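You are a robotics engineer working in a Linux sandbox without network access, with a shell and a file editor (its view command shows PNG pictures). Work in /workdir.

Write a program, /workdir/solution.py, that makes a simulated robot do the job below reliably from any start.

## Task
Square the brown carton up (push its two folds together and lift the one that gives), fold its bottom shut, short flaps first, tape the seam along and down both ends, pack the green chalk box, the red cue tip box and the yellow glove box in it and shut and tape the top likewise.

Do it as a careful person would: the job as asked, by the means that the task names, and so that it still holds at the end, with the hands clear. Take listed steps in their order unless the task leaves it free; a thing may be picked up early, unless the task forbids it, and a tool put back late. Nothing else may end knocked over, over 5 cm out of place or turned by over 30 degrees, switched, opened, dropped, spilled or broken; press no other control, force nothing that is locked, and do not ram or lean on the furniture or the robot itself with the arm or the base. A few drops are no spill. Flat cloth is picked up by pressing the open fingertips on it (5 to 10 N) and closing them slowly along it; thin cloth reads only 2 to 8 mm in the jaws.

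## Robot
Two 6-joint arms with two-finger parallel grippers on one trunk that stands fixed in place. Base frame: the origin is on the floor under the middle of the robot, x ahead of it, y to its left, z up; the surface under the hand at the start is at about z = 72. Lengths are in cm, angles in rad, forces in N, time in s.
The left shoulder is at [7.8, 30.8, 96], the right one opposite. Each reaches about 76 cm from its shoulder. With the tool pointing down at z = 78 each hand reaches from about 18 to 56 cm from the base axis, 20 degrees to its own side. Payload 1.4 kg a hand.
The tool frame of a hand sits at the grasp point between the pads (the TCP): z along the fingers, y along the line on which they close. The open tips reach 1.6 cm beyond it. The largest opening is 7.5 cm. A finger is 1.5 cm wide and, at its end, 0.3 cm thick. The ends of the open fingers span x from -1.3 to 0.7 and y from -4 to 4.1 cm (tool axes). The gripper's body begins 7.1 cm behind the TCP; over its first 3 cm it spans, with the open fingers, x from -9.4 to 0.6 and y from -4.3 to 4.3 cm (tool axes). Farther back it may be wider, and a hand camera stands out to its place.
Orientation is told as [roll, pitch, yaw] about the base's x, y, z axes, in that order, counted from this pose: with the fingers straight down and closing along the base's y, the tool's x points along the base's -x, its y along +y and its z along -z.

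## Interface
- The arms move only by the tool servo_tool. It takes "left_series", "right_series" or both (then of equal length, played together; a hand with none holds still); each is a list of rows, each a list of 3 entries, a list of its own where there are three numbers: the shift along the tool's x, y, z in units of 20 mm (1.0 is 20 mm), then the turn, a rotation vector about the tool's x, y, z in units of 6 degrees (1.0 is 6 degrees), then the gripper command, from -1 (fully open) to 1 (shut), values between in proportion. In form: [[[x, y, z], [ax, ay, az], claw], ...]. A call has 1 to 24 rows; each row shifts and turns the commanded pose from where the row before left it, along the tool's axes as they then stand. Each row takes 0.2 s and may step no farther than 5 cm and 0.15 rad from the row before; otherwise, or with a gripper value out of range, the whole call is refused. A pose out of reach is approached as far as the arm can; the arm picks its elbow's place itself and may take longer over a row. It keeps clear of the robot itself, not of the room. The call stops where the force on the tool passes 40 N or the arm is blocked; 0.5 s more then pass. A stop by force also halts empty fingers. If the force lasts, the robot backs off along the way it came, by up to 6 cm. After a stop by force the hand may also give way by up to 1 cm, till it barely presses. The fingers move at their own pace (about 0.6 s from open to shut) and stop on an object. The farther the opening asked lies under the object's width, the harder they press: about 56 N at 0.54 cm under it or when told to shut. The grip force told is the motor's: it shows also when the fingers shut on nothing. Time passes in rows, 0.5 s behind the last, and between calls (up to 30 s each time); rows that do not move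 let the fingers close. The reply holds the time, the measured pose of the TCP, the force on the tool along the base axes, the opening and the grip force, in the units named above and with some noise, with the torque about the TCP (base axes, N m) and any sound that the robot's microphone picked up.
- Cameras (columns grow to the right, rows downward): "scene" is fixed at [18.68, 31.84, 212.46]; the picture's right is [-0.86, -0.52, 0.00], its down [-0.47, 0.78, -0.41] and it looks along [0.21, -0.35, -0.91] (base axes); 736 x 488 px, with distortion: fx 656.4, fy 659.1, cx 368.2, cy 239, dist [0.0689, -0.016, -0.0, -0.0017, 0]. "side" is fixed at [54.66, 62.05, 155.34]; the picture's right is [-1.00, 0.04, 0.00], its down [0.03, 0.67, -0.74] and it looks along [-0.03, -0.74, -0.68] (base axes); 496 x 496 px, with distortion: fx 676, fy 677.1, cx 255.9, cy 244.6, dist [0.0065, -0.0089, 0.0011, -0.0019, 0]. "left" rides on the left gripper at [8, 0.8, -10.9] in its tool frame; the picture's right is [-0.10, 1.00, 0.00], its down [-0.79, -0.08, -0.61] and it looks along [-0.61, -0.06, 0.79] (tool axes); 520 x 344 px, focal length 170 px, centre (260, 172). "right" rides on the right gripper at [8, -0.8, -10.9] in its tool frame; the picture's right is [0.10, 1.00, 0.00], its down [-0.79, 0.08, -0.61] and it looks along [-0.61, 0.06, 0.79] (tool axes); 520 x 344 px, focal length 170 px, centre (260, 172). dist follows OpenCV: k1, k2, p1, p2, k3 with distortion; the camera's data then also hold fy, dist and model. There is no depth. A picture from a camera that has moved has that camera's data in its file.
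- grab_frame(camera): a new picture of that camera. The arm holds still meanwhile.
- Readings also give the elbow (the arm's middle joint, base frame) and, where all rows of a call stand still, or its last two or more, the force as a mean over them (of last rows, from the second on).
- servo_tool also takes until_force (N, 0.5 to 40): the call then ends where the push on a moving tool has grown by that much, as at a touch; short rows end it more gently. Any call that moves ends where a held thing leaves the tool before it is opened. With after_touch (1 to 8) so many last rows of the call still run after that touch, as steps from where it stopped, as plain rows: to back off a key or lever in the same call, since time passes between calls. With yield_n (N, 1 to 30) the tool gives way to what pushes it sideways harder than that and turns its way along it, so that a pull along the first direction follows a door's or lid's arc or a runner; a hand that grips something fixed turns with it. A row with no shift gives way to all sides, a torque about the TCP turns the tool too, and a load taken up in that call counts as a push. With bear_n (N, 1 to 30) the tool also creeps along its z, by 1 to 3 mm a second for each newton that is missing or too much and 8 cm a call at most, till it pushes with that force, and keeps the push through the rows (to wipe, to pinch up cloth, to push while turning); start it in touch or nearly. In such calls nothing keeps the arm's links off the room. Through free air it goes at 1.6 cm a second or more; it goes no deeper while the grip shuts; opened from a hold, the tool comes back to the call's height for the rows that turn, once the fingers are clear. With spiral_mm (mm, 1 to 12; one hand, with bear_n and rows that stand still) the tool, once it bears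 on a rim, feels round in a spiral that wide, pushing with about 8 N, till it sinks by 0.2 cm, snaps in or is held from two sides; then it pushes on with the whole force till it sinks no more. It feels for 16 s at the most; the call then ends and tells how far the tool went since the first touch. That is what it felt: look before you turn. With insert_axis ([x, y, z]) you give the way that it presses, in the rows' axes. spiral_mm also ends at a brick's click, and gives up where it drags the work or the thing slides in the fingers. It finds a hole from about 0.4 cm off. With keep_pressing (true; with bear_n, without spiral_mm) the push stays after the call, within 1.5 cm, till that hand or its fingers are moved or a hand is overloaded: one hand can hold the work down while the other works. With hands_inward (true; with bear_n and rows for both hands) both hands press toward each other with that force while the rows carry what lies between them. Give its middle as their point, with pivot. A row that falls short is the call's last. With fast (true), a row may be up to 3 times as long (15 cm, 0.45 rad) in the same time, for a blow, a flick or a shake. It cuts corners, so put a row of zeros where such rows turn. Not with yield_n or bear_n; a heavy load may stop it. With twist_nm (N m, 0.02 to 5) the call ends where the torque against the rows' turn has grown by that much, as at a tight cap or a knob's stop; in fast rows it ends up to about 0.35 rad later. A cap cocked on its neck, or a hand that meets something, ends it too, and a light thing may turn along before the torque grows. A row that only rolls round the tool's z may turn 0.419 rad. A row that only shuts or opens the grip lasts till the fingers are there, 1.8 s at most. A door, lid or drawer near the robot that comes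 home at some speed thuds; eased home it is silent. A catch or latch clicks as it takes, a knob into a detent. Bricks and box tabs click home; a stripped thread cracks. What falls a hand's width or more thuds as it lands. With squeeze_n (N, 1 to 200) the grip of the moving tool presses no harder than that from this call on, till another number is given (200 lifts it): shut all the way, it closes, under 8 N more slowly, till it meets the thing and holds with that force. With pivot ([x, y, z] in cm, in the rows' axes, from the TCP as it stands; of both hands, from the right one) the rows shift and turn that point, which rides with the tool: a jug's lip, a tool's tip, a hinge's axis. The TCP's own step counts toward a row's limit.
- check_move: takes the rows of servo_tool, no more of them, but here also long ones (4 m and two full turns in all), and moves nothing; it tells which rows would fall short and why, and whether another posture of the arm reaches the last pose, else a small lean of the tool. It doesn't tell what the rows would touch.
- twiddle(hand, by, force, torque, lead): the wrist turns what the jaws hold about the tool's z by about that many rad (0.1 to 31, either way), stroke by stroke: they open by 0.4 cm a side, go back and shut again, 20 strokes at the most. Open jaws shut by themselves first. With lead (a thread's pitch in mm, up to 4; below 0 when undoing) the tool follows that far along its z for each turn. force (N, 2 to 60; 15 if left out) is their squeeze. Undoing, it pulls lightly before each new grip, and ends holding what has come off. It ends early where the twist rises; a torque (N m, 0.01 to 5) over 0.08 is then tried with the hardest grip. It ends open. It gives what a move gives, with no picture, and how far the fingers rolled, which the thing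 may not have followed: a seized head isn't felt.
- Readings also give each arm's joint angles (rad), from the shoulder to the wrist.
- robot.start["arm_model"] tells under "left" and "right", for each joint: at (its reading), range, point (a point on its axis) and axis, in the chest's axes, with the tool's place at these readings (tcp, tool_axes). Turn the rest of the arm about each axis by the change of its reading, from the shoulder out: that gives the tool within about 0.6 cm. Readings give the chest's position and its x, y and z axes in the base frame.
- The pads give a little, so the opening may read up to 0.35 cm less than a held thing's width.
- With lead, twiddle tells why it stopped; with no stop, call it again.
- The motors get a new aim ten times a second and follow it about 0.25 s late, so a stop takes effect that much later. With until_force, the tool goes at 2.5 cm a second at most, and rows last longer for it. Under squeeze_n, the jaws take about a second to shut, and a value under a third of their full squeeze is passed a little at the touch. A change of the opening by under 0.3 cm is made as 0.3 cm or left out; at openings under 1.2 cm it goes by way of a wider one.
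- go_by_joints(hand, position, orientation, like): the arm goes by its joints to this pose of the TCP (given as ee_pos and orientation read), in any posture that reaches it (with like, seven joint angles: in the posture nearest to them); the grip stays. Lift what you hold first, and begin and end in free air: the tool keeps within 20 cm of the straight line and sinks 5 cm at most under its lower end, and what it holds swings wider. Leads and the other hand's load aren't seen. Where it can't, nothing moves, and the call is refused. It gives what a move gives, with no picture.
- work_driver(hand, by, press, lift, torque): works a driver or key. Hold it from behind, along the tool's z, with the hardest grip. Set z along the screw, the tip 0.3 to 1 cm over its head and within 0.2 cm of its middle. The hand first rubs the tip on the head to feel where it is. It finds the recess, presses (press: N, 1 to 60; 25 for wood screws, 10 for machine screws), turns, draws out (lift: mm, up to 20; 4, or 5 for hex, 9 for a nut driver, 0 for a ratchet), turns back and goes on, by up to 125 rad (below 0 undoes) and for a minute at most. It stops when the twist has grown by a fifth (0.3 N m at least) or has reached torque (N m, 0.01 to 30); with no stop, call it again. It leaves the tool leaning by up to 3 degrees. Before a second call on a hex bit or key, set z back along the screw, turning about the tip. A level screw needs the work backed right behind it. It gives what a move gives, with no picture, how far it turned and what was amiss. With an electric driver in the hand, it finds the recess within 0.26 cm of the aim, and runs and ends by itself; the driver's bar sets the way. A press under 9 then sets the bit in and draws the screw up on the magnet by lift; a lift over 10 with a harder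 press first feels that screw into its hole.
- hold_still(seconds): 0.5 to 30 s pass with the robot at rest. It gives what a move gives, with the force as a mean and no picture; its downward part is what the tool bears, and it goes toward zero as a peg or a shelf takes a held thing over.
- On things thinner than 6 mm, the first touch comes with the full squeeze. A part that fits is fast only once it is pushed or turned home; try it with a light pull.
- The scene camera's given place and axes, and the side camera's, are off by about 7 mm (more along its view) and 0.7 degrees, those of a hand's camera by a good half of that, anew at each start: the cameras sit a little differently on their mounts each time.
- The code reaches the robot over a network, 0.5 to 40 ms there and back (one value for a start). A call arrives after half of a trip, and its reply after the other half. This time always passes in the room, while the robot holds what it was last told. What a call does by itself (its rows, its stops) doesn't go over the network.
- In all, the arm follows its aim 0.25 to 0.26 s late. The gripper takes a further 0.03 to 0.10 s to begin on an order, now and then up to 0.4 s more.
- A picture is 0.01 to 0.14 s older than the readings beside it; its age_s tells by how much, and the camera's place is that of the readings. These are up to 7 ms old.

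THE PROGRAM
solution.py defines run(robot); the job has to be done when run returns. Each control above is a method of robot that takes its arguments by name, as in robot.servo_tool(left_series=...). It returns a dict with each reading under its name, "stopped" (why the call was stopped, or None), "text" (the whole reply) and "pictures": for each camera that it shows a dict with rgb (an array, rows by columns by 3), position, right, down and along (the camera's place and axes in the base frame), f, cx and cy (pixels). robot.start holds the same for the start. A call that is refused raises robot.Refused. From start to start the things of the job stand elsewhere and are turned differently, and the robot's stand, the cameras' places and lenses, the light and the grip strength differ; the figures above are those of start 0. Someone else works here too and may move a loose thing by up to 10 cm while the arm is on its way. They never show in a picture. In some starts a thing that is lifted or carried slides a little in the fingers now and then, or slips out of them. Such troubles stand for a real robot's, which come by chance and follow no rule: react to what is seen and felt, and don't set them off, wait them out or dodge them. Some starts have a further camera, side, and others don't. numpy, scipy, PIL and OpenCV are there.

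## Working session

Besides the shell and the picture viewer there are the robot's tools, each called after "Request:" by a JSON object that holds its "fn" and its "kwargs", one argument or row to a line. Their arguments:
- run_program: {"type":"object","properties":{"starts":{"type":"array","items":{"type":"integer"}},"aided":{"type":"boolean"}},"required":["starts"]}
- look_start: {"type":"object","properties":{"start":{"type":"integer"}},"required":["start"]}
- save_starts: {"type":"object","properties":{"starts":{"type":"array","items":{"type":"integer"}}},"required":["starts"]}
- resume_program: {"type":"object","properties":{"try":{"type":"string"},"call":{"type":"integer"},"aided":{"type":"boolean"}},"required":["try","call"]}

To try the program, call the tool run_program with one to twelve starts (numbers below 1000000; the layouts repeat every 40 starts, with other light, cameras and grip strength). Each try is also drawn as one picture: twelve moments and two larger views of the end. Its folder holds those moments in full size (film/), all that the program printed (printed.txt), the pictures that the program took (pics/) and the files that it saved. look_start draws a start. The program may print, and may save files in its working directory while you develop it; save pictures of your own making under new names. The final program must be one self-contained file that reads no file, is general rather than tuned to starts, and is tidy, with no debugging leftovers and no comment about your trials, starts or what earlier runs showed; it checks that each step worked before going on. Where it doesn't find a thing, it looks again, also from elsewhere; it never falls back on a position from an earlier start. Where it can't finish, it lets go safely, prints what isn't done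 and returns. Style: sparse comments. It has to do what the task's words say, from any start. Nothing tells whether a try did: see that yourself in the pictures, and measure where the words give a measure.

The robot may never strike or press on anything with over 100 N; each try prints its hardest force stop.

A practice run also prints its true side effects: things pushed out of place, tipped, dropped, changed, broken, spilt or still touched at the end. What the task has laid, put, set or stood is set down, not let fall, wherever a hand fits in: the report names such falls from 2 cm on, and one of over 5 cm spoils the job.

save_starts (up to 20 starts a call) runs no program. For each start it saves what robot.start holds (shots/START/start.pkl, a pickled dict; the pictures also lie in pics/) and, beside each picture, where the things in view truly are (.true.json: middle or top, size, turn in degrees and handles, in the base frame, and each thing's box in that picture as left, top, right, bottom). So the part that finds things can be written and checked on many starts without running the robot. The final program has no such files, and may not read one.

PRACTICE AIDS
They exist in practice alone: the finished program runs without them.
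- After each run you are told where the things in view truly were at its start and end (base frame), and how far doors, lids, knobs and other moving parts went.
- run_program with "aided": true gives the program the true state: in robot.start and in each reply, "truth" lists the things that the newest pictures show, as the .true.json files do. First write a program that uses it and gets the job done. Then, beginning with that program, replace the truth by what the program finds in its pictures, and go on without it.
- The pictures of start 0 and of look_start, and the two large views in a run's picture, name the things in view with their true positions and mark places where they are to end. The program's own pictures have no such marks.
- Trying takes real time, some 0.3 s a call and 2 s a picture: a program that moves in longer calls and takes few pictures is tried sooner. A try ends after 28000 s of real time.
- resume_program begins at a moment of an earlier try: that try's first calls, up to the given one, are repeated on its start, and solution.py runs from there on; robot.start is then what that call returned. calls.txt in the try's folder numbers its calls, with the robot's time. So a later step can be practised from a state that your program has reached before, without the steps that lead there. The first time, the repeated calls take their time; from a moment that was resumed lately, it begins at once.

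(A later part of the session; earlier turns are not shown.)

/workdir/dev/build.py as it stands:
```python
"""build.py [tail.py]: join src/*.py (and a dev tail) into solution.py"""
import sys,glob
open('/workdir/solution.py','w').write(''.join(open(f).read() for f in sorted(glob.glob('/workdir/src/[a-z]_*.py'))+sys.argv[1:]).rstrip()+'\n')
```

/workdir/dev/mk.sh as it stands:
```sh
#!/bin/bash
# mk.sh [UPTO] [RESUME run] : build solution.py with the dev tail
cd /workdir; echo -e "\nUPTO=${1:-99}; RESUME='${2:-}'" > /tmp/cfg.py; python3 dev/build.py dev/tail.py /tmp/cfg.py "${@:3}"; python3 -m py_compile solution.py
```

```bash
cd /workdir && cat src/h_job.py
```

```text
# ---------------------------------------------------------------- the job

def cheapest(poses, cost, check, tries=25, enough=.9):
    """The cheapest pose for which check gives room enough; each that fails makes those like it dearer."""
    scaled, dear, best = poses * np.resize([1, 1, .2], poses.shape[1]), cost.copy(), (-np.inf, None)
    for k in range(tries):
        i = dear.argmin()
        if dear[i] > 1e5:
            break
        spare = check(poses[i])
        best = max(best, (5 * min(spare, enough) - cost[i] / 10, poses[i]), key=lambda entry: entry[0])
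        if spare >= enough:
            break
        dear += min(2 + 3 * (enough - spare), 10) * np.exp(-((scaled - scaled[i]) ** 2).sum(1) / max(18, k))
        dear[i] = np.inf
    if best[1] is None:
        raise Trouble('there is no room on the table')
    return best[1]


def least(plans, enough=0):
    """The least room in a row of plans; those after one that has too little are not made."""
    spare = 3
    for plan in plans:
        spare = min(spare, plan().room)
        if spare < enough:
            break
    return spare


def reach(poses):
    return np.min([norm(poses[..., :2] - BASE[h][:2], axis=-1) for h in HANDS], 0)


def unless(allowed):
    return np.where(allowed, 0, 1e6)


class Job:
    def __init__(self, robot):
        self.arms = Arms(robot)
        self.bench = Bench(self.arms)
        self.work, self.home, self.troubles = None, None, 0

    # ------------------------------------------------------------ doing a step

    def get_ready(self, plan, thing):
        arms, bench, hands = self.arms, self.bench, list(plan.ready)
        hulls = {h: hull(chain(h, joints(h, way.p, way.R)[0]), way.opening or 0, arms.load[h].balls) for h, way in plan.ready.items()}
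        hands.sort(key=lambda h: -apart(hulls[h], arms.hull(OTHER[h])))
        first, sweep = hands[0], np.vstack([plan.sweep, hulls[hands[0]]])
        if apart(sweep, arms.hull(OTHER[first])) < 4.5:
            bench.watch(OTHER[first], thing, sweep)
        bench.go(first, plan.ready[first])
        if hands[1:] and bench.go(hands[1], plan.ready[hands[1]]):
            arms.travel(first, plan.ready[first], bench.blocks())

    def perform(self, thing, planner):
        """Plan a step, go to its start, make sure that the thing still lies there, and act."""
        off = np.inf
        for _ in range(4):
            plan = planner()
            if plan.room < -1.2:
                raise Trouble('the arms have no room for it')
            self.get_ready(plan, thing)
            if off > 2:
                off = self.bench.glance(thing)
                if off is None:
                    before = thing.but([])
                    self.bench.look(thing)
                    off = max(before.gap(thing.x), 1)
                if off > .6:
                    continue
            try:
                return plan.act(self.arms)
            except Trouble:
                for h, way in plan.ready.items():
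                    SHUNNED[h].append(way.R)
                raise
        raise Trouble(f'the {thing.name} does not stay in place')

    def step(self, thing, planner, doubt=1.5):
        """Do a step on a thing and look at what has come of it."""
        expected = self.perform(thing, planner)
        if expected is not None:
            thing.x = expected.x
        self.bench.look(thing, doubt)

    def recover(self, thing):
        """Let go, put back what is still held, and look for what has slipped out."""
        arms, bench, things = self.arms, self.bench, [thing]
        arms.wait(1)
        for h, load in arms.load.items():
            if load.thing and arms.width(h) < .8:
                load.thing.x, arms.load[h] = load.thing.carried(load.origin, *arms.pose(h)), EMPTY
                things += [load.thing] * (load.thing is not thing)
        arms.let_go()
        for h in filter(arms.carrying, HANDS):
            bench.set_down(h)
        for thing in things:
            with suppress(Trouble):
                bench.look(thing, 3)

    def until(self, done, act, thing, tries=3):
        """Act till it is done, recovering from trouble."""
        why = 'it does not get there'
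        for _ in range(tries):
            if done():
                return
            try:
                act()
            except Trouble as trouble:
                why, self.troubles = str(trouble), self.troubles + 1
                print('Trouble:', why)
                self.recover(thing())
        if not done():
            raise Trouble(why)

    def tip(self, planner):
        """Tip the carton by a quarter turn, and see how far it has gone over."""
        bench, carton = self.bench, self.bench.carton
        further = [carton.tipped().tipped()] if isinstance(carton, Standing) else []
        try:
            tipped = self.perform(carton, lambda: planner(carton, bench.blocks(carton)))
        except Trouble:
            self.arms.let_go()
            turns = (0, 60, -60) if isinstance(carton, Lying) else (0,)
            bench.identify(*bench.seek(carton, *(carton.tipped().but(carton.x[2] + a, 2) for a in turns), *further))
            raise
        bench.identify(tipped, carton, *further)

    def standing_up(self, carton, blocks):
        return standing_up(carton, self.work, blocks, self.bench.safe)

    # ------------------------------------------------------------ choosing places

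    def grid(self, back, along, turns):
        """Poses given by their distances from the table's edges."""
        back, along, turns = combinations(back, along, turns)
        return np.c_[(self.bench.corner + np.c_[back, along] @ self.bench.inward)[:, :2], turns]

    def loose_boxes(self):
        return [box for box in self.bench.boxes if not box.floor]

    def crowding(self, points):
        """The cost of the boxes that would have to give way to the points."""
        deep = np.array([np.maximum(1.2 - distance(points, box.blocks()).min(-1), 0) for box in self.loose_boxes()])
        return (12 * (deep > .4) + 3 * deep).sum(0)

    def blocking(self, zone):
        return [box for box in self.loose_boxes() if distance(zone, box.blocks()).min() < .8]

    def slides(self, box, blocks):
        """Places to which a box can slide without meeting anything."""
        poses = self.grid(np.arange(4, 48, 2), np.arange(4, 70, 2), [box.x[2]])
        poses = poses[(box.gap(poses) > 1.5) & (box.gap(poses) < 36) & (self.bench.inside(box.outline(poses)).min((1, 2)) > 1)]
        return poses[box.meeting(box.toward(poses, 10), blocks[1:], .4) < .15]

    def lifts(self, box, blocks):
        """Free places to which a box could be lifted."""
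        poses = self.grid(np.arange(4, 38, 2.5), np.arange(4, 100, 2.5), box.x[2] + vec(1, 45, 90, -45))
        poses = poses[(reach(poses) < 54) & (reach(box.x) < 60) & (self.bench.inside(box.outline(poses)).min((1, 2)) > .5)]
        return poses[distance(box.outline(poses), blocks[1:]).min(1) > 1]

    def parking(self, box, zone, blocks):
        """A place for a box that is clear of the zone and within reach, or None."""
        def clear(points):
            return distance((points - (poses * [1, 1, 0] + TABLE * Z)[:, None]) @ spin(2, poses[:, 2] * DEG), box.parts()).min(1)

        def check(x):
            return (sliding if x[2] == box.x[2] else lifting)(box, x, blocks).room

        poses = np.vstack([self.slides(box, blocks), self.lifts(box, blocks)])
        poses = poses[(clear(zone) > 1.6) & (reach(poses) < 70)]
        if len(poses):
            cost = (norm(poses[:, :2] - box.x[:2], axis=1) / 3 + 6 * (poses[:, 2] != box.x[2]) + np.maximum(reach(poses) - 48, 0) / 3
                    + np.maximum(30 - poses[:, 0], 0) + np.maximum(24 - norm(poses[:, :2] - self.home.x[:2] - [8, 0], axis=1), 0)
                    + np.maximum(3 - clear(zone), 0) + 4 * np.maximum(3 - clear(Standing(np.zeros(8)).outline(self.work)), 0))
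            goal = cheapest(poses, cost, check, 10)
            return goal if check(goal) > 0 else None

    def clearing(self, zone):
        """The moves that take the boxes out of the zone, or None."""
        for order in itertools.permutations(self.blocking(zone)):
            moves = []
            for i, box in enumerate(order):
                goal = self.parking(box, zone, self.bench.blocks(*order[:i + 1]) + [
                    grown(b, .6) for other, x in moves for b in other.but(x).blocks()])
                if goal is None:
                    break
                moves.append((box, goal))
            else:
                return moves

    def squaring_zone(self, x):
        """Points that the flat carton passes on its way to x, and where the left fingers need room there."""
        carton = self.bench.carton
        fingers = vec([-13.5, 0, 1], [-15, -2, 1], [-15, 2, 1], [-17, -1, 1], [-13.5, -4, 1], [-13.5, 4, 1], [1, -15, 1])
        return np.concatenate([carton.outline(carton.x[:3] + u * (x - carton.x[:3])) for u in (.33, .66, 1)]
                              + [place(x * [1, 1, 0] + TABLE * Z, spin(2, x[..., 2] * DEG), fingers)], -2)

    def room_to_square(self, carton, blocks):
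        return least([lambda: overfolding(shoved(carton).but(30, 3), blocks), lambda: squaring(carton, blocks),
                      lambda: self.standing_up(shoved(carton).but(88, 3), blocks)], -1)

    def squaring_place(self):
        bench, carton, boxes = self.bench, self.bench.carton, self.loose_boxes()
        dx, dy, turned = combinations(np.arange(-14, 17, 2), np.arange(-16, 19, 2), np.arange(-18, 73, 6))
        poses = carton.x[:3] + np.c_[dx, dy, turned]
        at, e = poses * [1, 1, 0] + TABLE * Z, heading(poses[:, 2])
        feet = np.stack([at - 14 * e, at + 29 * e, at - 12 * np.cross(Z, e)], 1)
        clear_of_plate = np.min([(at + along * e - aside * np.cross(Z, e))[:, 0] for along, aside in ((25.5, 12.6), (0, 28))], 0) > 15.5
        poses = poses[clear_of_plate & (feet[:, 1, 0] > 18.5) & (bench.inside(feet).min((1, 2)) > 1) & (abs(poses[:, 2] + 120) < 26)]
        zone, others = self.squaring_zone(poses), bench.blocks(carton, *boxes)[1:]
        behind = poses * [1, 1, 0] + (TABLE + 1) * Z + 32 * heading(poses[:, 2])
        gap, now = carton.gap(poses), intrusion(self.squaring_zone(carton.x[:3]), others)
        cost = (gap / 3 + 3 * (gap > 0) + self.crowding(zone) + np.maximum(abs(poses[:, 2] + 122) - 9, 0) / 3
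                + np.maximum(bench.inside(poses * [1, 1, 0])[:, 0] - 20, 0) + np.maximum(5 - distance(behind, others), 0)
                + np.maximum(3 - distance(carton.outline(poses), others).min(1), 0) + unless(intrusion(zone, others) < 1.2 * now + .1))

        def check(x):
            zone = self.squaring_zone(x)
            blocks = bench.blocks(carton, *self.blocking(zone))
            spare = self.room_to_square(carton.but(x), blocks)
            if spare > 0 and carton.gap(x):
                spare = min(spare, dragging(carton, x, blocks).room)
            return min(spare, -1) if spare > 0 and self.clearing(zone) is None else spare

        return cheapest(poses, cost, check, 40)

    def way_to(self, x):
        """Points that the standing carton passes on its way to x."""
        now = self.bench.carton.x
        carton = Standing([*now[:2], x[2] + wrap(now[2] - x[2], 180), 0, 0, 0, 0, 0])
        return np.vstack([carton.outline(pose) for pose in carton.toward(x, 4)])

    def room_to_close(self, carton, gone, enough=0):
        """The least room in folding and taping the carton where it stands, once these other things are gone."""
        bench, gun, plain = self.bench, self.bench.gun, carton.but([0, 0, 0, 0, 0], 3)
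        shorts, longs = plain.but([92, 92], 4), plain.but([92, 92, 50, 50], 4)
        blocks, bare = bench.blocks(bench.carton, *gone), bench.blocks(bench.carton, gun, *gone)
        return least([lambda: taping(longs, bare), lambda: folding_shorts(plain, blocks),
                      lambda: folding_long(shorts, 2, blocks), lambda: folding_long(shorts.but(50, 6), 3, blocks),
                      lambda: taking(gun.but(self.gun_place(longs, bare)), bare + longs.blocks())]
                     + [lambda: rolling(plain, blocks), lambda: rolling(plain.tipped(), blocks)] * (not carton.upright), enough)

    def working_place(self):
        """Where the carton can be shut and taped either way up; the arms do it best on a line across the table."""
        bench, carton = self.bench, Standing(np.zeros(8))
        poses = self.grid(np.arange(10, 29, 1.5), np.arange(14, 46, 1.5), np.arange(130, 156, 2.5))
        far, left, feet = poses[:, :2] @ heading(-45)[:2], poses[:, :2] @ heading(45)[:2], carton.outline(poses)
        cost = (abs(left - np.interp(far, [24, 30, 36, 42], [31, 29, 24.5, 18.5])) / 1.5 + abs(far - 34.5) / 2
                + abs(poses[:, 2] - np.interp(far, [24, 33, 38, 42], [147, 140, 140, 145])) / 3 + self.crowding(feet)
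                + 2 * np.maximum(4 - distance(feet, bench.gun.blocks()).min(1), 0) + unless(bench.safe(feet) > 1))

        def check(x):
            spare = min(self.room_to_close(Standing([*x, 0, 0, 0, 0, 0], upright), bench.boxes, -2)
                        for upright in {bench.carton.upright, True})
            return -1 if spare > 0 and self.work is not None and self.clearing(self.way_to(x)) is None else spare

        return cheapest(poses, cost, check, 20, 1)

    def gun_place(self, carton, blocks):
        """The nearest place from which the gun can be picked up and where it is out of the carton's way."""
        bench, gun = self.bench, self.bench.gun
        dx, dy, turned = combinations(np.arange(-4, 25, 2), np.arange(-16, 21, 2), np.arange(-90, 11, 10))
        poses = gun.x + np.c_[dx, dy, turned]
        grasp = poses[:, 0] + (spin(2, poses[:, 2] * DEG) @ HOLD[0])[:, 0]
        poses = poses[(grasp > 20) & (grasp < 36) & (abs(poses[:, 2] + 85) < 45)]
        gap = distance(gun.outline(poses), carton.blocks()[:4]).min(1)
        cost = (gun.gap(poses) / 2 + 2 * np.maximum(6 - gap, 0)
                + unless((gap > 1) & (gun.meeting(gun.toward(poses, 3), blocks[1:], 1.5) < .3) & (bench.safe(gun.outline(poses)) > 0)))
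        return cheapest(poses, cost, lambda x: taking(gun.but(x), blocks + carton.blocks()).room, 80, 1.3)

    # ------------------------------------------------------------ the steps

    def slide(self, box, goal):
        before, goal = box.but([]), box.x + (goal - box.x) * min(1, 18 / norm(goal[:2] - box.x[:2]))
        self.step(box, lambda: sliding(box, goal, self.bench.blocks(box)), 2)
        if norm(box.at - before.at) < norm(goal[:2] - before.x[:2]) / 3:
            box.pressure = 10

    def topple(self, box):
        """Lay a box that has rolled onto its edge flat again."""
        blocks = self.bench.blocks(box)
        goals = [box.x + way * box.axes[:, 1] for way in (5, -5)]
        self.slide(box, min(goals, key=lambda x: box.meeting([x], blocks[1:]) + reach(x) / 20
                            + 5 * (self.bench.inside(box.outline(x)).min() < 2) - min(sliding(box, x, blocks).room, 0)))

    def clear(self, zone):
        """Take the boxes out of the zone, as far as there are places for them."""
        moves = []

        def done():
            moves[:] = self.clearing(zone) or []
            return not moves

        def act():
            box, goal = moves[0]
            if goal[2] == box.x[2]:
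                return self.slide(box, goal)
            self.bench.set_down(*self.perform(box, lambda: lifting(box, goal, self.bench.blocks(box))))
            self.bench.look(box)

        self.until(done, act, lambda: moves[0][0], 6)

    def square(self):
        bench, carton, tried = self.bench, self.bench.carton, []

        def planner():
            if carton.x[3] > 14:
                return overfolding(carton, bench.blocks(carton))
            return squaring(carton, bench.blocks(carton), (0, .1, -.1)[len(tried) % 3], 35 if len(tried) > 1 else 32)

        def act():
            if carton.x[3] > 14:
                cramped = planner().room < -.5
            else:
                cramped = self.room_to_square(carton, bench.blocks(carton)) < (.8 if len(tried) > 2 else .3)
            if cramped:
                goal = self.squaring_place()
                self.clear(self.squaring_zone(goal))
                if carton.gap(goal) > 2:
                    return self.step(carton, lambda: dragging(carton, goal, bench.blocks(carton)))
            try:
                self.step(carton, planner)
            finally:
                tried.append(carton.x[3])

        self.until(lambda: carton.x[3] > 76, act, lambda: carton, 20)

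    def drag(self, goal):
        bench = self.bench
        self.step(bench.carton, lambda: shifting(bench.carton, goal, bench.blocks(bench.carton), bench.safe))

    def shift(self, spare=.6):
        """Drag the standing carton toward the working place till it stands well."""
        bench = self.bench

        def act():
            self.clear(self.way_to(self.work))
            self.drag(self.work)

        with suppress(Trouble):
            self.until(lambda: self.workable(bench.carton, spare), act, lambda: bench.carton, 3)

    def workable(self, carton, spare):
        bench = self.bench
        if abs(carton.x[3]) > 10 or bench.safe(carton.outline()) < -1:
            return False
        return carton.gap(self.work) < 2 or self.room_to_close(carton, [], spare) > spare

    def stand_up(self):
        bench = self.bench
        if self.clearing(self.way_to(self.work)) is None:
            self.work = self.working_place()
        self.clear(self.way_to(self.work))

        def act():
            self.square()
            self.tip(self.standing_up)

        self.until(lambda: isinstance(bench.carton, Standing), act, lambda: bench.carton)
        self.shift()

    def move_gun(self, goal, good, tries=7):
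        """Nudge the gun toward a goal, or tow it where that does not get on."""
        gun, moves = self.bench.gun, itertools.count()

        def act():
            pose, blocks, reluctance = goal(), self.bench.blocks(gun), 4 - 2 * next(moves)
            self.step(gun, lambda: better([nudging(gun, pose, blocks), towing(gun, pose, blocks, reluctance)]), 2)

        self.until(good, act, lambda: gun, tries)

    def take_gun(self):
        bench, gun = self.bench, self.bench.gun

        def planner():
            return taking(gun, bench.blocks(gun))

        def goal(*gone):
            return self.gun_place(bench.carton, bench.blocks(gun, bench.carton, *gone))

        bench.look(gun)
        if planner().room <= .4:
            self.clear(np.vstack([gun.outline(x) for x in gun.toward(goal(*bench.boxes), 4)]))
        self.move_gun(goal, lambda: planner().room > .4 or gun.gap(goal()) < 1.5)
        self.perform(gun, planner)

    def fold(self):
        bench, carton, tried = self.bench, self.bench.carton, []
        if carton.upright:
            self.work = self.working_place()

        def act():
            k = 2 if carton.x[6] < 36 else 3
            if carton.x[6:].min() < 25:
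                self.shift(.3)
            if carton.x[4:6].min() > 85:
                return self.step(carton, lambda: folding_long(carton, k, bench.blocks(carton)))
            tried.append(True)
            if len(tried) % 2 == 0 and carton.x[6:].max() < 8:
                self.step(carton, lambda: spreading(carton, bench.blocks(carton)))
            self.step(carton, lambda: folding_shorts(carton, bench.blocks(carton)))

        self.until(lambda: carton.x[4:6].min() > 85 and carton.x[6:].min() > 36, act, lambda: carton, 9)

    def tape(self):
        """Tape the seam, and once more while the strip has not sounded and looked whole."""
        bench, carton, passes = self.bench, self.bench.carton, []

        def act():
            self.take_gun()
            sounded = self.perform(carton, lambda: taping(carton, bench.blocks(carton), bench.slip))
            bench.set_down('right')
            bench.look(carton, ends=True)
            seam, ends = np.split(bench.tape_seen(carton), [4])
            passes.append(int(sounded) + int(seam.min() > 0 and ends.min() > -.5))
            if not done():
                carton.x[6:] = 50

        def done():
            return sum(passes) >= 2 and passes[-1] > 0

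        self.until(done, act, lambda: carton, 7)

    def room_to_turn(self, carton):
        blocks = self.bench.blocks(self.bench.carton)
        return least([lambda: rolling(carton, blocks)] + [lambda: rolling(carton.tipped(), blocks)] * isinstance(carton, Standing))

    def turning_place(self):
        bench, carton = self.bench, self.bench.carton
        blocks, work = bench.blocks(carton), Standing([*self.work, 0, 0, 0, 0, 0])
        home = (work if isinstance(carton, Standing) else work.tipped()).x[:3]
        poses = home + np.transpose(combinations(np.arange(-8, 7, 2), np.arange(-8, 13, 2), (-10, -5, 0, 5, 10)))
        cost = (carton.gap(poses) / 4 + carton.but(home).gap(poses) / 2 + 10 * carton.meeting(carton.toward(poses, 3), blocks[1:])
                + unless(bench.inside(poses * [1, 1, 0]).min(1) > min(bench.inside(home * [1, 1, 0]).min(), 10) - 1))
        return cheapest(poses, cost, lambda x: min(self.room_to_turn(carton.but(x)), hoisting(carton, x, blocks).room + .6))

    def turn_over(self):
        bench = self.bench

        def act():
            carton = bench.carton
            self.clear(carton.tipped().outline())
            if self.room_to_turn(carton) < .2:
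                goal = self.turning_place()
                if carton.gap(goal) > 1.5:
                    return self.step(carton, lambda: hoisting(carton, goal, bench.blocks(carton)))
            self.tip(rolling)

        self.until(lambda: bench.carton.upright, act, lambda: bench.carton, 9)

    def packing_places(self, box, enough):
        """Where the carton and a box have to be for one hand to take the box and lower it in, or else to get nearer to that."""
        bench, carton, most = self.bench, self.bench.carton, 52 if SLOTS[box.paint][0] else 46
        blocks = bench.blocks(carton, box)
        back, along = bench.inside(carton.at)
        stands = np.vstack([carton.x[:3], self.grid((12, 15), np.arange(16, 70, 3), [carton.x[2]]),
                            self.grid((back, back + 4), along + vec(-8, -4, 4, 8, 13), [carton.x[2]])])
        stands = stands[carton.meeting(carton.toward(stands, 6), bench.blocks(carton)[1:] + [UNDER_PLATE]) < .15]
        spots = self.slides(box, blocks)
        spots = np.vstack([box.x, spots[box.gap(spots) < 18]])
        i, j = combinations(range(len(stands)), range(len(spots)))
        paths = np.linspace(box.at + Z, spots * [1, 1, 0] + (TABLE + 1) * Z, 8, axis=1)
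        clear = np.array([distance(paths, carton.but(x).blocks()[:4]) for x in stands])
        far, barred = [], []
        for h in HANDS:
            stand, spot, out = ((x - BASE[h]) * [1, 1, 0] for x in (stands[i], spots[j], box.x))
            far.append(np.maximum(norm(stand, axis=1) - most + 2, 0) + np.maximum(norm(spot, axis=1) - most, 0) * np.where(j, 1.5, 1))
            barred.append(5 * max(norm(out) - 74, 0) + (norm(out) > 64) * np.maximum(19 - abs(np.cross(stand, unit(out))[:, 2]), 0) * 2)
        cost = (6 * (i > 0) + carton.gap(stands)[i] / 4 + 4 * (j > 0) + box.gap(spots)[j] / 6 + np.min(far, 0) + np.min(barred, 0)
                + (j > 0) * (unless(clear.min(2).ravel() > 4.5) + np.maximum(9 - clear[..., -1].ravel(), 0)))

        def check(x):
            there = carton.but(x[:3])
            if not box.gap(x[3:]):
                return packing(there, box, blocks).room
            spare = 2 * sliding(box, x[3:], blocks + [grown(b, .6) for b in there.blocks()]).room - 1
            return spare if spare < -.5 else np.clip(packing(there, box.but(x[3:]), blocks).room, -.5, spare)

        found = cheapest(np.c_[stands[i], spots[j]], cost, check, 110, enough)
        return found[:3], found[3:]

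    def pack(self, box):
        bench, carton, before = self.bench, self.bench.carton, self.troubles

        def planner():
            return packing(carton, box, bench.blocks(carton, box))

        def done():
            if not box.floor and (abs((box.at - carton.at) @ carton.axes)[:2] < [9, 6]).all():
                box.floor = SLOTS[box.paint][1]
            return box.floor and not self.arms.carrying(*HANDS)

        def act():
            bench.look(box)
            if box.on_edge:
                return self.topple(box)
            wanted = .3 + .3 * min(self.troubles - before, 4)
            if planner().room < wanted:
                stand, spot = self.packing_places(box, wanted + .3)
                if carton.gap(stand) > 1.5:
                    return self.drag(stand)
                if box.gap(spot) > 1:
                    return self.slide(box, spot)
            planned, (h, ways) = carton.but([]), self.perform(box, planner)
            self.perform(carton, lambda: lowering(carton, planned, box, h, ways))

        self.until(done, act, lambda: carton, 16)

    def put_gun_back(self):
        gun, goal = self.bench.gun, self.home.x
        self.bench.look(gun)
        with suppress(Trouble):
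            self.move_gun(lambda: goal, lambda: gun.near(goal, 2.5, 15), 6)
        self.move_gun(lambda: goal, lambda: gun.near(goal, 4, 22), 4)

    def begin(self):
        self.bench.survey()
        self.home, self.work = self.bench.gun.but([]), self.working_place()

    def rest(self):
        for h in HANDS:
            self.bench.go(h, TOUR[h][-1])

    def steps(self):
        return [('finding the things', self.begin), ('squaring the carton up', self.square), ('standing it up', self.stand_up),
                ('folding its bottom shut', self.fold), ('taping its bottom', self.tape), ('turning it over', self.turn_over),
                *((f'packing the {box.name}', lambda box=box: self.pack(box)) for box in self.bench.boxes),
                ('folding its top shut', self.fold), ('taping its top', self.tape),
                ('putting the tape gun back', self.put_gun_back), ('drawing the hands back', self.rest)]


def run(robot):
    job = Job(robot)
    steps = job.steps()
    for i, (name, step) in enumerate(steps):
        try:
            step()
        except Trouble as trouble:
            print(f'Stopped while {name}: {trouble}. Not done:', '; '.join(name for name, _ in steps[i:]))
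            job.arms.let_go()
            return
    print('The carton is packed and taped.')
```

```bash
cd /workdir && dev/mk.sh && tail -3 solution.py && cat dev/tail.py | head -120
```

```text
    L.step+=1; L.mark(); L.say('END'); print('END t%.0f'%L.t)

UPTO=99; RESUME=''


# ================================================================ dev tail: trace, truth comparison, checkpoints
import pickle,time,os,glob,traceback
np.set_printoptions(precision=1,suppress=True,linewidth=200)
GL=globals()
def fm(x): return '['+' '.join('%.1f'%v for v in np.ravel(x))+']'
class Logged:
    def __init__(s,r):
        s.r=r; s.start=r.start; s.Refused=r.Refused; s.n=0; s.t=r.start.get('t',0); s.f=open('log.pkl','wb'); s.tr=open('trace.txt','w'); s.T={}; s.see(r.start); s.shots=[]
    def say(s,*a): print('%4d %5.0f'%(s.n,s.t),*a,file=s.tr,flush=True)
    def see(s,r):
        t=r.get('truth') or []
        for o in (t['things'] if isinstance(t,dict) else t): s.T[o['name']]=dict(o,call=s.n)
    def dump(s,*a): pickle.dump(a,s.f); s.f.flush()
    def __getattr__(s,name):
        def call(**k):
            r=getattr(s.r,name)(**k); s.n+=1; s.see(r); s.t=r.get('t',s.t)
            s.dump(s.n,name,k,{a:b for a,b in r.items() if a not in('pictures','truth','text')})
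            odd=[(key,v) for key,v in r.items() if 'out of reach' in key or key in('stopped','heard') and v]
            if odd: s.say('     !',str(odd)[:260])
            return r
        return call
def true_x(thing,T):
    if isinstance(thing,Box):
        o=[v for k,v in T.items() if k.startswith(thing.paint) and k.endswith('box') and k.split()[1] in('chalk','cue','glove')][0]
        return vec(*o['centre'][:2],thing.x[2]+wrap(o['yaw']-thing.x[2],180)),'z%.1f tilt%d'%(o['centre'][2]-72,o['tilt']),o['call']
    if isinstance(thing,Gun):
        g=T['red tape gun']; return vec(*(vec(*g['centre'])+spin(2,g['yaw']*DEG)@[3.75,.85,0])[:2],g['yaw']),'z%.1f tilt%d'%(g['centre'][2]-72,g['tilt']),g['call']
    f,b=T['brown carton'],T['brown carton back wall']; now=180-b['now']
    if isinstance(thing,Lying): return vec(*f['centre'][:2],f['yaw'],now),'tilt%d'%f['tilt'],min(f['call'],b['call'])
    if isinstance(thing,Toppled):
        m=(vec(*f['centre'])+b['centre'])/2; w=vec(*f['centre'])-b['centre']; yaw=thing.x[2]+wrap(bearing(w)+90-thing.x[2],180)
        return vec(*m[:2],yaw),'z%.1f tilt%d'%(m[2]-72,f['tilt']),min(f['call'],b['call'])
    m=(vec(*f['centre'])+b['centre'])/2; phi=thing.x[2]+wrap(f['yaw']-thing.x[2],180); w=vec(*f['centre'])-b['centre']; w*=np.sign(w@heading(phi-90)); a=[np.nan]*4
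    for k,o in T.items():
        if k.endswith(('top' if thing.upright else 'bottom')+' flap'):
            d=vec(*o['pivot'])-m
            a[(0 if d@heading(phi)>0 else 1) if k.split()[2] in('left','right') else (2 if d@heading(phi-90)>0 else 3)]=o['now']
    return vec(*m[:2],phi,wrap(bearing(w)-phi+90),*a),'z%.1f tilt%d'%(m[2]-72,f['tilt']),min(f['call'],b['call'])
def versus(L,thing):
    try: x,more,call=true_x(thing,L.T); return 'err %s %s%s'%(fm(thing.x-x),more,' (old %d)'%call if call<L.n-3 else '')
    except Exception as e: return ''
class Saver(pickle.Pickler):
    def persistent_id(s,o):
        if isinstance(o,type) and GL.get(o.__name__) is o and o.__module__==Job.__module__: return o.__name__
        if isinstance(o,Logged): return 'robot'
class Loader(pickle.Unpickler):
    def persistent_load(s,k): return s.robot if k=='robot' else GL[k]
def instrument(L,job):
    def wrapm(cls,name,f): old=getattr(cls,name); setattr(cls,name,lambda *a,**k:f(old,*a,**k))
    def shoot(old,e,cam):
        v=old(e,cam); v.n=L.n; L.dump(L.n,'view',dict(v.__dict__,rgb=cv2.imencode('.png',v.rgb)[1]),None); return v
    wrapm(Eyes,'shoot',shoot)
    def play(old,a,*x,**k):
        try: return old(a,*x,**k)
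        finally: L.dump(L.n,'state',{h:(a.aim[h],a.sent[h],a.drag[h],a.wrench[h],a.angles(h),a.load[h].weight) for h in x[0]},None)
    wrapm(Arms,'play',play)
    fits=[]; oldfit=GL['fit']
    def newfit(*a,**k): r=oldfit(*a,**k); fits.append(r); return r
    GL['fit']=newfit
    def glance(old,b,thing,*a,**k):
        fits.clear(); before=thing.x.copy(); t=time.process_time(); r=old(b,thing,*a,**k)
        L.say('  see',thing.name,'None' if r is None else 'off%.1f'%r,fm(thing.x),versus(L,thing),*('f%.2f/%.1f'%(f.fill,f.seen) for f in (fits if len(fits)<3 else [fits[0],fits[-1]])),'cpu%.1f'%(time.process_time()-t))
        L.dump(L.n,'glance',dict(cls=type(thing).__name__,d=dict(thing.__dict__),before=before,args=a[:2],blocks=b.blocks(thing),white=b.white,T=L.T,OFFSET=dict(OFFSET),SHIFT=dict(SHIFT)),r); return r
    wrapm(Bench,'glance',glance)
    def find(old,b,thing,*a):
        fits.clear(); r=old(b,thing,*a); L.say('  find',thing.name,fm(thing.x),versus(L,thing),'f%.2f/%.1f'%fits[-1][1:3] if fits else ''); return r
    wrapm(Bench,'find',find)
    def tape_seen(old,b,c): r=old(b,c); L.say('  tape',fm(r)); return r
    wrapm(Bench,'tape_seen',tape_seen)
    def identify(old,b,*s):
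        of=GL['fit']; seen=[]
        def f2(si,shape,x,sp,*a,**k):
            r=of(si,shape,x,sp,*a,**k)
            if sp[0]==3: L.say('  hyp',type(shape.__self__).__name__,fm(r.x),'f%.2f/%.1f s%.0f'%r[1:])
            return r
        GL['fit']=f2
        try: return old(b,*s)
        finally: GL['fit']=of
    wrapm(Bench,'identify',identify)
    def perform(old,j,thing,planner):
        def p():
            t=time.process_time(); plan=planner(); name=plan.act.__qualname__.split('.')[0]; L.say(' plan',name,*plan.ready,'room%.1f cpu%.1f'%(plan.room,time.process_time()-t))
            def act(arms): L.say(' ACT',name); r=plan.act(arms); L.say(' done',name); return r
            act.__qualname__=name; return plan._replace(act=act)
        return old(j,thing,p)
    wrapm(Job,'perform',perform)
    def until(old,j,done,act,*a,**k):
        def act2():
            L.mark()
            try: return act()
            except Trouble as e: L.say(' TROUBLE',e,'@',' < '.join('%s:%d'%(f.name,f.lineno) for f in traceback.extract_tb(e.__traceback__)[::-1] if f.name not in('<lambda>','act2'))[:150]); raise
        return old(j,done,act2,*a,**k)
    wrapm(Job,'until',until)
    def mark():
        with open('ck%04d.pkl'%L.n,'wb') as f: Saver(f).dump(dict(job=job,step=L.step,n=L.n,t=L.t,T=L.T,OFFSET=dict(OFFSET),SHIFT=dict(SHIFT)))
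    L.mark=mark
def run(robot):
    L=Logged(robot); L.step=0
    if robot.start.get('t',0)>1:
        def same(f):
            u=Loader(open(f,'rb')); u.robot=L; d=u.load(); return d if abs(d['t']-robot.start['t'])<.3 else None
        d=next(filter(None,map(same,sorted(glob.glob('/workdir/runs/%s_start%s/ck*.pkl'%(RESUME,os.getcwd().split('start')[-1]))))))
        job=d['job']; L.step=d['step']; L.n=d['n']; L.T={**d['T'],**L.T}; OFFSET.update(d['OFFSET']); SHIFT.update(d['SHIFT'])
    else: job=Job(L)
    instrument(L,job); steps=job.steps(); GL['L']=L
    for i,(name,step) in list(enumerate(steps))[L.step:UPTO]:
        L.step=i; L.say('STEP',i,name); L.mark()
        try: step()
        except Trouble as e:
            L.say('STOPPED',e); print('STOPPED',name,':',str(e)[:150],'t%.0f'%L.t); job.arms.let_go(); return
        except Exception:
            L.say('CRASH',traceback.format_exc()); print('CRASH',name,traceback.format_exc()[-300:]); return
        if i==0: L.say('  corner',fm(job.bench.corner),fm([bearing(job.bench.inward[0])]),'offsets',*(fm(OFFSET[h]/DEG) for h in HANDS),'fixed',len(job.bench.fixed))
    L.step+=1; L.mark(); L.say('END'); print('END t%.0f'%L.t)
```

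Request:
{"fn": "run_program", "kwargs": {
  "starts": [294,270,275,268,279,271,280,281,282,283],
  "aided": true
}}

```text
start 294: the program ran to its end; ended at 2089 s after 1188 calls; force stops 0; side effects: none; picture: runs/127_start294/film.png
truly, at the start (base frame, cm): brown carton middle [37.5, -13.4, 72.2], turned -143.0 degrees; green chalk box middle [41.9, 12.6, 73.4], turned 80.0 degrees; brown carton inside top [34.8, -9.8, 79.8], turned -143.0 degrees; red cue tip box middle [59.5, -14.0, 73.5], turned -167.0 degrees; yellow glove box middle [53.7, 6.5, 73.7], turned 69.0 degrees; brown carton back wall middle [25.6, -22.4, 73.1], turned to 178.0 degrees (shut 90.0, open 0.0); brown carton back top flap middle [31.0, -29.5, 73.1], turned to 0.0 degrees (shut 90.0, open 0.0); brown carton left bottom flap middle [35.2, -4.5, 72.8], turned to 0.0 degrees (shut 90.0, open 0.0); brown carton front top flap middle [42.9, -20.4, 72.2], turned to 0.0 degrees (shut 90.0, open 0.0); brown carton front bottom flap middle [32.2, -6.3, 72.2], turned to 0.0 degrees (shut 90.0, open 0.0); brown carton left wall middle [40.3, -11.2, 72.8], turned to 2.0 degrees (shut 90.0, open 0.0); brown carton left top flap middle [45.5, -18.0, 72.8], turned to 0.0 degrees (shut 90.0, open 0.0); brown carton back bottom flap middle [20.2, -15.4, 73.1], turned to 0.0 degrees (shut 90.0, open 0.0); carton leaflet middle [43.7, -42.6, 85.3], turned -143.0 degrees
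truly, at the end (base frame, cm): brown carton middle [37.5, -10.2, 77.2], turned 139.0 degrees; green chalk box middle [46.8, -3.1, 74.1], turned 144.0 degrees; brown carton inside top [42.5, -4.3, 72.8], turned 139.0 degrees; red cue tip box middle [42.9, -8.0, 74.2], turned 141.0 degrees; yellow glove box middle [42.6, -3.8, 77.1], turned 53.0 degrees; carton leaflet middle [44.3, -42.8, 85.3], turned -143.0 degrees; brown carton right top flap middle [36.7, 0.7, 81.7], turned to 92.7 degrees (shut 90.0, open 0.0); brown carton back top flap middle [44.6, -1.0, 82.3], turned to 90.4 degrees (shut 90.0, open 0.0); brown carton right wall middle [33.8, 3.1, 77.2], turned to 87.8 degrees (shut 90.0, open 0.0); brown carton front top flap middle [39.9, -7.3, 82.3], turned to 90.3 degrees (shut 90.0, open 0.0); brown carton back wall middle [47.0, 1.9, 77.2], turned to 92.2 degrees (shut 90.0, open 0.0); brown carton left top flap middle [47.8, -9.0, 81.9], turned to 90.3 degrees (shut 90.0, open 0.0); brown carton left wall middle [50.7, -11.4, 77.2], turned to 87.8 degrees (shut 90.0, open 0.0); red tape gun middle [5.4, -37.0, 74.9], turned -57.0 degrees; brown carton back bottom flap middle [44.6, -1.0, 72.2], turned to 90.0 degrees (shut 90.0, open 0.0); brown carton front bottom flap middle [39.9, -7.3, 72.2], turned to 90.0 degrees (shut 90.0, open 0.0)
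truly, parts that move: brown carton back wall turns from 90 (shut) to 0 (open) degrees: 178 at the start, 45 to 178 on the way, 92.2 at the end; brown carton back top flap turns from 90 (shut) to 0 (open) degrees: 0 at the start, 0 to 90.4 on the way, 90.4 at the end; brown carton left bottom flap turns from 90 (shut) to 0 (open) degrees: 0 at the start, -0.9 to 149.8 on the way, 89.7 at the end; brown carton front top flap turns from 90 (shut) to 0 (open) degrees: 0 at the start, -0.2 to 90.3 on the way, 90.3 at the end; brown carton front bottom flap turns from 90 (shut) to 0 (open) degrees: 0 at the start, 0 to 90.3 on the way, 90 at the end; brown carton left wall turns from 90 (shut) to 0 (open) degrees: 2 at the start, 2 to 135 on the way, 87.8 at the end; brown carton left top flap turns from 90 (shut) to 0 (open) degrees: 0 at the start, 0 to 144.1 on the way, 90.3 at the end; brown carton back bottom flap turns from 90 (shut) to 0 (open) degrees: 0 at the start, -1.5 to 90.3 on the way, 90 at the end
Trouble: the arms have no room for it
Trouble: it does not get there
Trouble: stopped in row 5 (left hand): the held thing left the tool; the commanded pose is now the measured one
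Trouble: the gun has slid in the fingers
END t2089

start 270: the program ran to its end; ended at 1514 s after 830 calls; force stops 0; side effects: none; picture: runs/127_start270/film.png
truly, at the start (base frame, cm): brown carton middle [39.9, -10.7, 72.2], turned -158.0 degrees; green chalk box middle [44.4, 15.4, 73.4], turned -116.0 degrees; brown carton inside top [38.3, -6.6, 79.8], turned -158.0 degrees; red cue tip box middle [55.1, 5.3, 73.5], turned -124.0 degrees; yellow glove box middle [61.7, -3.5, 73.7], turned -147.0 degrees; brown carton left wall middle [43.2, -9.4, 72.8], turned to 2.0 degrees (shut 90.0, open 0.0); brown carton front top flap middle [43.2, -19.0, 72.2], turned to 0.0 degrees (shut 90.0, open 0.0); brown carton back wall middle [26.0, -16.2, 73.1], turned to 178.0 degrees (shut 90.0, open 0.0); brown carton left top flap middle [46.3, -17.3, 72.8], turned to 0.0 degrees (shut 90.0, open 0.0); brown carton back top flap middle [29.2, -24.5, 73.1], turned to 0.0 degrees (shut 90.0, open 0.0); brown carton front bottom flap middle [36.7, -2.5, 72.2], turned to 0.0 degrees (shut 90.0, open 0.0); brown carton left bottom flap middle [40.1, -1.5, 72.8], turned to 0.0 degrees (shut 90.0, open 0.0); brown carton back bottom flap middle [22.7, -8.0, 73.1], turned to 0.0 degrees (shut 90.0, open 0.0); brown carton right bottom flap middle [19.6, -9.6, 72.4], turned to -0.0 degrees (shut 90.0, open 0.0); carton leaflet middle [51.0, -36.0, 85.3], turned -136.0 degrees; red tape gun middle [8.5, -38.0, 74.9], turned -43.0 degrees
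truly, at the end (base frame, cm): brown carton middle [47.0, 0.4, 77.2], turned -42.0 degrees; green chalk box middle [46.2, -4.1, 74.0], turned 143.0 degrees; brown carton inside top [41.8, -5.3, 72.8], turned -42.0 degrees; red cue tip box middle [42.7, -9.6, 74.2], turned 143.0 degrees; yellow glove box middle [41.5, -5.6, 77.1], turned -131.0 degrees; brown carton left top flap middle [36.6, -0.4, 81.7], turned to 93.6 degrees (shut 90.0, open 0.0); carton leaflet middle [51.0, -36.0, 85.3], turned -136.0 degrees; brown carton front top flap middle [44.4, -2.4, 82.3], turned to 90.3 degrees (shut 90.0, open 0.0); brown carton left wall middle [33.7, 2.0, 77.2], turned to 88.0 degrees (shut 90.0, open 0.0); brown carton back top flap middle [39.6, -8.5, 82.3], turned to 90.3 degrees (shut 90.0, open 0.0); brown carton back wall middle [37.0, -11.3, 77.2], turned to 92.0 degrees (shut 90.0, open 0.0); brown carton right top flap middle [47.4, -10.5, 81.9], turned to 90.3 degrees (shut 90.0, open 0.0); red tape gun middle [9.7, -39.4, 74.9], turned -46.0 degrees; brown carton left bottom flap middle [36.6, -0.4, 72.5], turned to 89.7 degrees (shut 90.0, open 0.0); brown carton right wall middle [50.3, -13.0, 77.2], turned to 88.0 degrees (shut 90.0, open 0.0); brown carton front bottom flap middle [44.4, -2.4, 72.2], turned to 90.0 degrees (shut 90.0, open 0.0)
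truly, parts that move: brown carton left wall turns from 90 (shut) to 0 (open) degrees: 2 at the start, 2 to 135 on the way, 88 at the end; brown carton front top flap turns from 90 (shut) to 0 (open) degrees: 0 at the start, 0 to 90.3 on the way, 90.3 at the end; brown carton back wall turns from 90 (shut) to 0 (open) degrees: 178 at the start, 45 to 178 on the way, 92 at the end; brown carton left top flap turns from 90 (shut) to 0 (open) degrees: 0 at the start, -1.4 to 156.5 on the way, 93.6 at the end; brown carton back top flap turns from 90 (shut) to 0 (open) degrees: 0 at the start, -1.4 to 90.3 on the way, 90.3 at the end; brown carton front bottom flap turns from 90 (shut) to 0 (open) degrees: 0 at the start, -0.1 to 90.4 on the way, 90 at the end; brown carton left bottom flap turns from 90 (shut) to 0 (open) degrees: 0 at the start, 0 to 152.1 on the way, 89.7 at the end; brown carton back bottom flap turns from 90 (shut) to 0 (open) degrees: 0 at the start, -0.3 to 90.3 on the way, 90 at the end
END t1514

start 275: the program ran to its end; ended at 985 s after 442 calls; force stops 2, the hardest at 57 N; side effects: none; picture: runs/127_start275/film.png
truly, at the start (base frame, cm): brown carton middle [38.5, -11.7, 72.2], turned -135.0 degrees; green chalk box middle [46.5, 18.0, 73.4], turned -167.0 degrees; brown carton inside top [35.4, -8.5, 79.8], turned -135.0 degrees; red cue tip box middle [65.9, -2.3, 73.5], turned -114.0 degrees; yellow glove box middle [52.9, 3.7, 73.7], turned -156.0 degrees; brown carton back wall middle [27.9, -22.3, 73.1], turned to 178.0 degrees (shut 90.0, open 0.0); brown carton left bottom flap middle [35.0, -3.2, 72.8], turned to 0.0 degrees (shut 90.0, open 0.0); brown carton back bottom flap middle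 [21.7, -16.0, 73.1], turned to 0.0 degrees (shut 90.0, open 0.0); brown carton front bottom flap middle [32.3, -5.4, 72.2], turned to 0.0 degrees (shut 90.0, open 0.0); brown carton back top flap middle [34.2, -28.5, 73.1], turned to 0.0 degrees (shut 90.0, open 0.0); brown carton left wall middle [41.0, -9.2, 72.8], turned to 2.0 degrees (shut 90.0, open 0.0); brown carton front top flap middle [44.8, -17.9, 72.2], turned to 0.0 degrees (shut 90.0, open 0.0); brown carton left top flap middle [47.0, -15.2, 72.8], turned to 0.0 degrees (shut 90.0, open 0.0); red tape gun middle [9.1, -35.2, 74.9], turned -45.0 degrees; carton leaflet middle [57.2, -40.9, 85.3], turned -135.0 degrees
truly, at the end (base frame, cm): brown carton middle [38.7, -7.0, 72.2], turned -109.0 degrees; green chalk box middle [46.5, 18.0, 73.4], turned -167.0 degrees; brown carton inside top [34.5, -5.5, 79.8], turned -109.0 degrees; red cue tip box middle [65.9, -2.2, 73.5], turned -114.0 degrees; yellow glove box middle [50.3, 11.3, 73.7], turned -156.0 degrees; brown carton right wall middle [32.7, -24.3, 74.2], turned to 15.3 degrees (shut 90.0, open 0.0); brown carton right top flap middle [40.8, -27.1, 74.1], turned to -0.1 degrees (shut 90.0, open 0.0); brown carton back wall middle [34.0, -20.7, 76.5], turned to 164.7 degrees (shut 90.0, open 0.0); red tape gun middle [8.1, -36.0, 74.9], turned -42.0 degrees; brown carton back top flap middle [42.4, -23.6, 76.5], turned to 0.0 degrees (shut 90.0, open 0.0); brown carton right bottom flap middle [24.7, -21.5, 74.2], turned to 0.5 degrees (shut 90.0, open 0.0); brown carton back bottom flap middle [25.6, -17.8, 76.5], turned to -0.0 degrees (shut 90.0, open 0.0); carton leaflet middle [57.2, -40.9, 85.3], turned -135.0 degrees; brown carton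 left bottom flap middle [31.9, -0.6, 74.6], turned to -0.7 degrees (shut 90.0, open 0.0); brown carton front top flap middle [47.1, -9.9, 72.2], turned to 0.7 degrees (shut 90.0, open 0.0); brown carton front bottom flap middle [30.3, -4.1, 72.2], turned to 1.1 degrees (shut 90.0, open 0.0)
truly, parts that move: brown carton back wall turns from 90 (shut) to 0 (open) degrees: 178 at the start, 102.5 to 178 on the way, 164.7 at the end; brown carton left bottom flap turns from 90 (shut) to 0 (open) degrees: 0 at the start, -4.3 to 0 on the way, -0.7 at the end; brown carton back bottom flap turns from 90 (shut) to 0 (open) degrees: 0 at the start, -0.1 to 7.2 on the way, -0 at the end; brown carton front bottom flap turns from 90 (shut) to 0 (open) degrees: 0 at the start, 0 to 6.6 on the way, 1.1 at the end; brown carton back top flap turns from 90 (shut) to 0 (open) degrees: 0 at the start, 0 to 0.2 on the way, 0 at the end; brown carton left wall turns from 90 (shut) to 0 (open) degrees: 2 at the start, 2 to 77.5 on the way, 15.3 at the end; brown carton front top flap turns from 90 (shut) to 0 (open) degrees: 0 at the start, 0 to 1.5 on the way, 0.7 at the end; brown carton left top flap turns from 90 (shut) to 0 (open) degrees: 0 at the start, 0 to 0.1 on the way, 0 at the end
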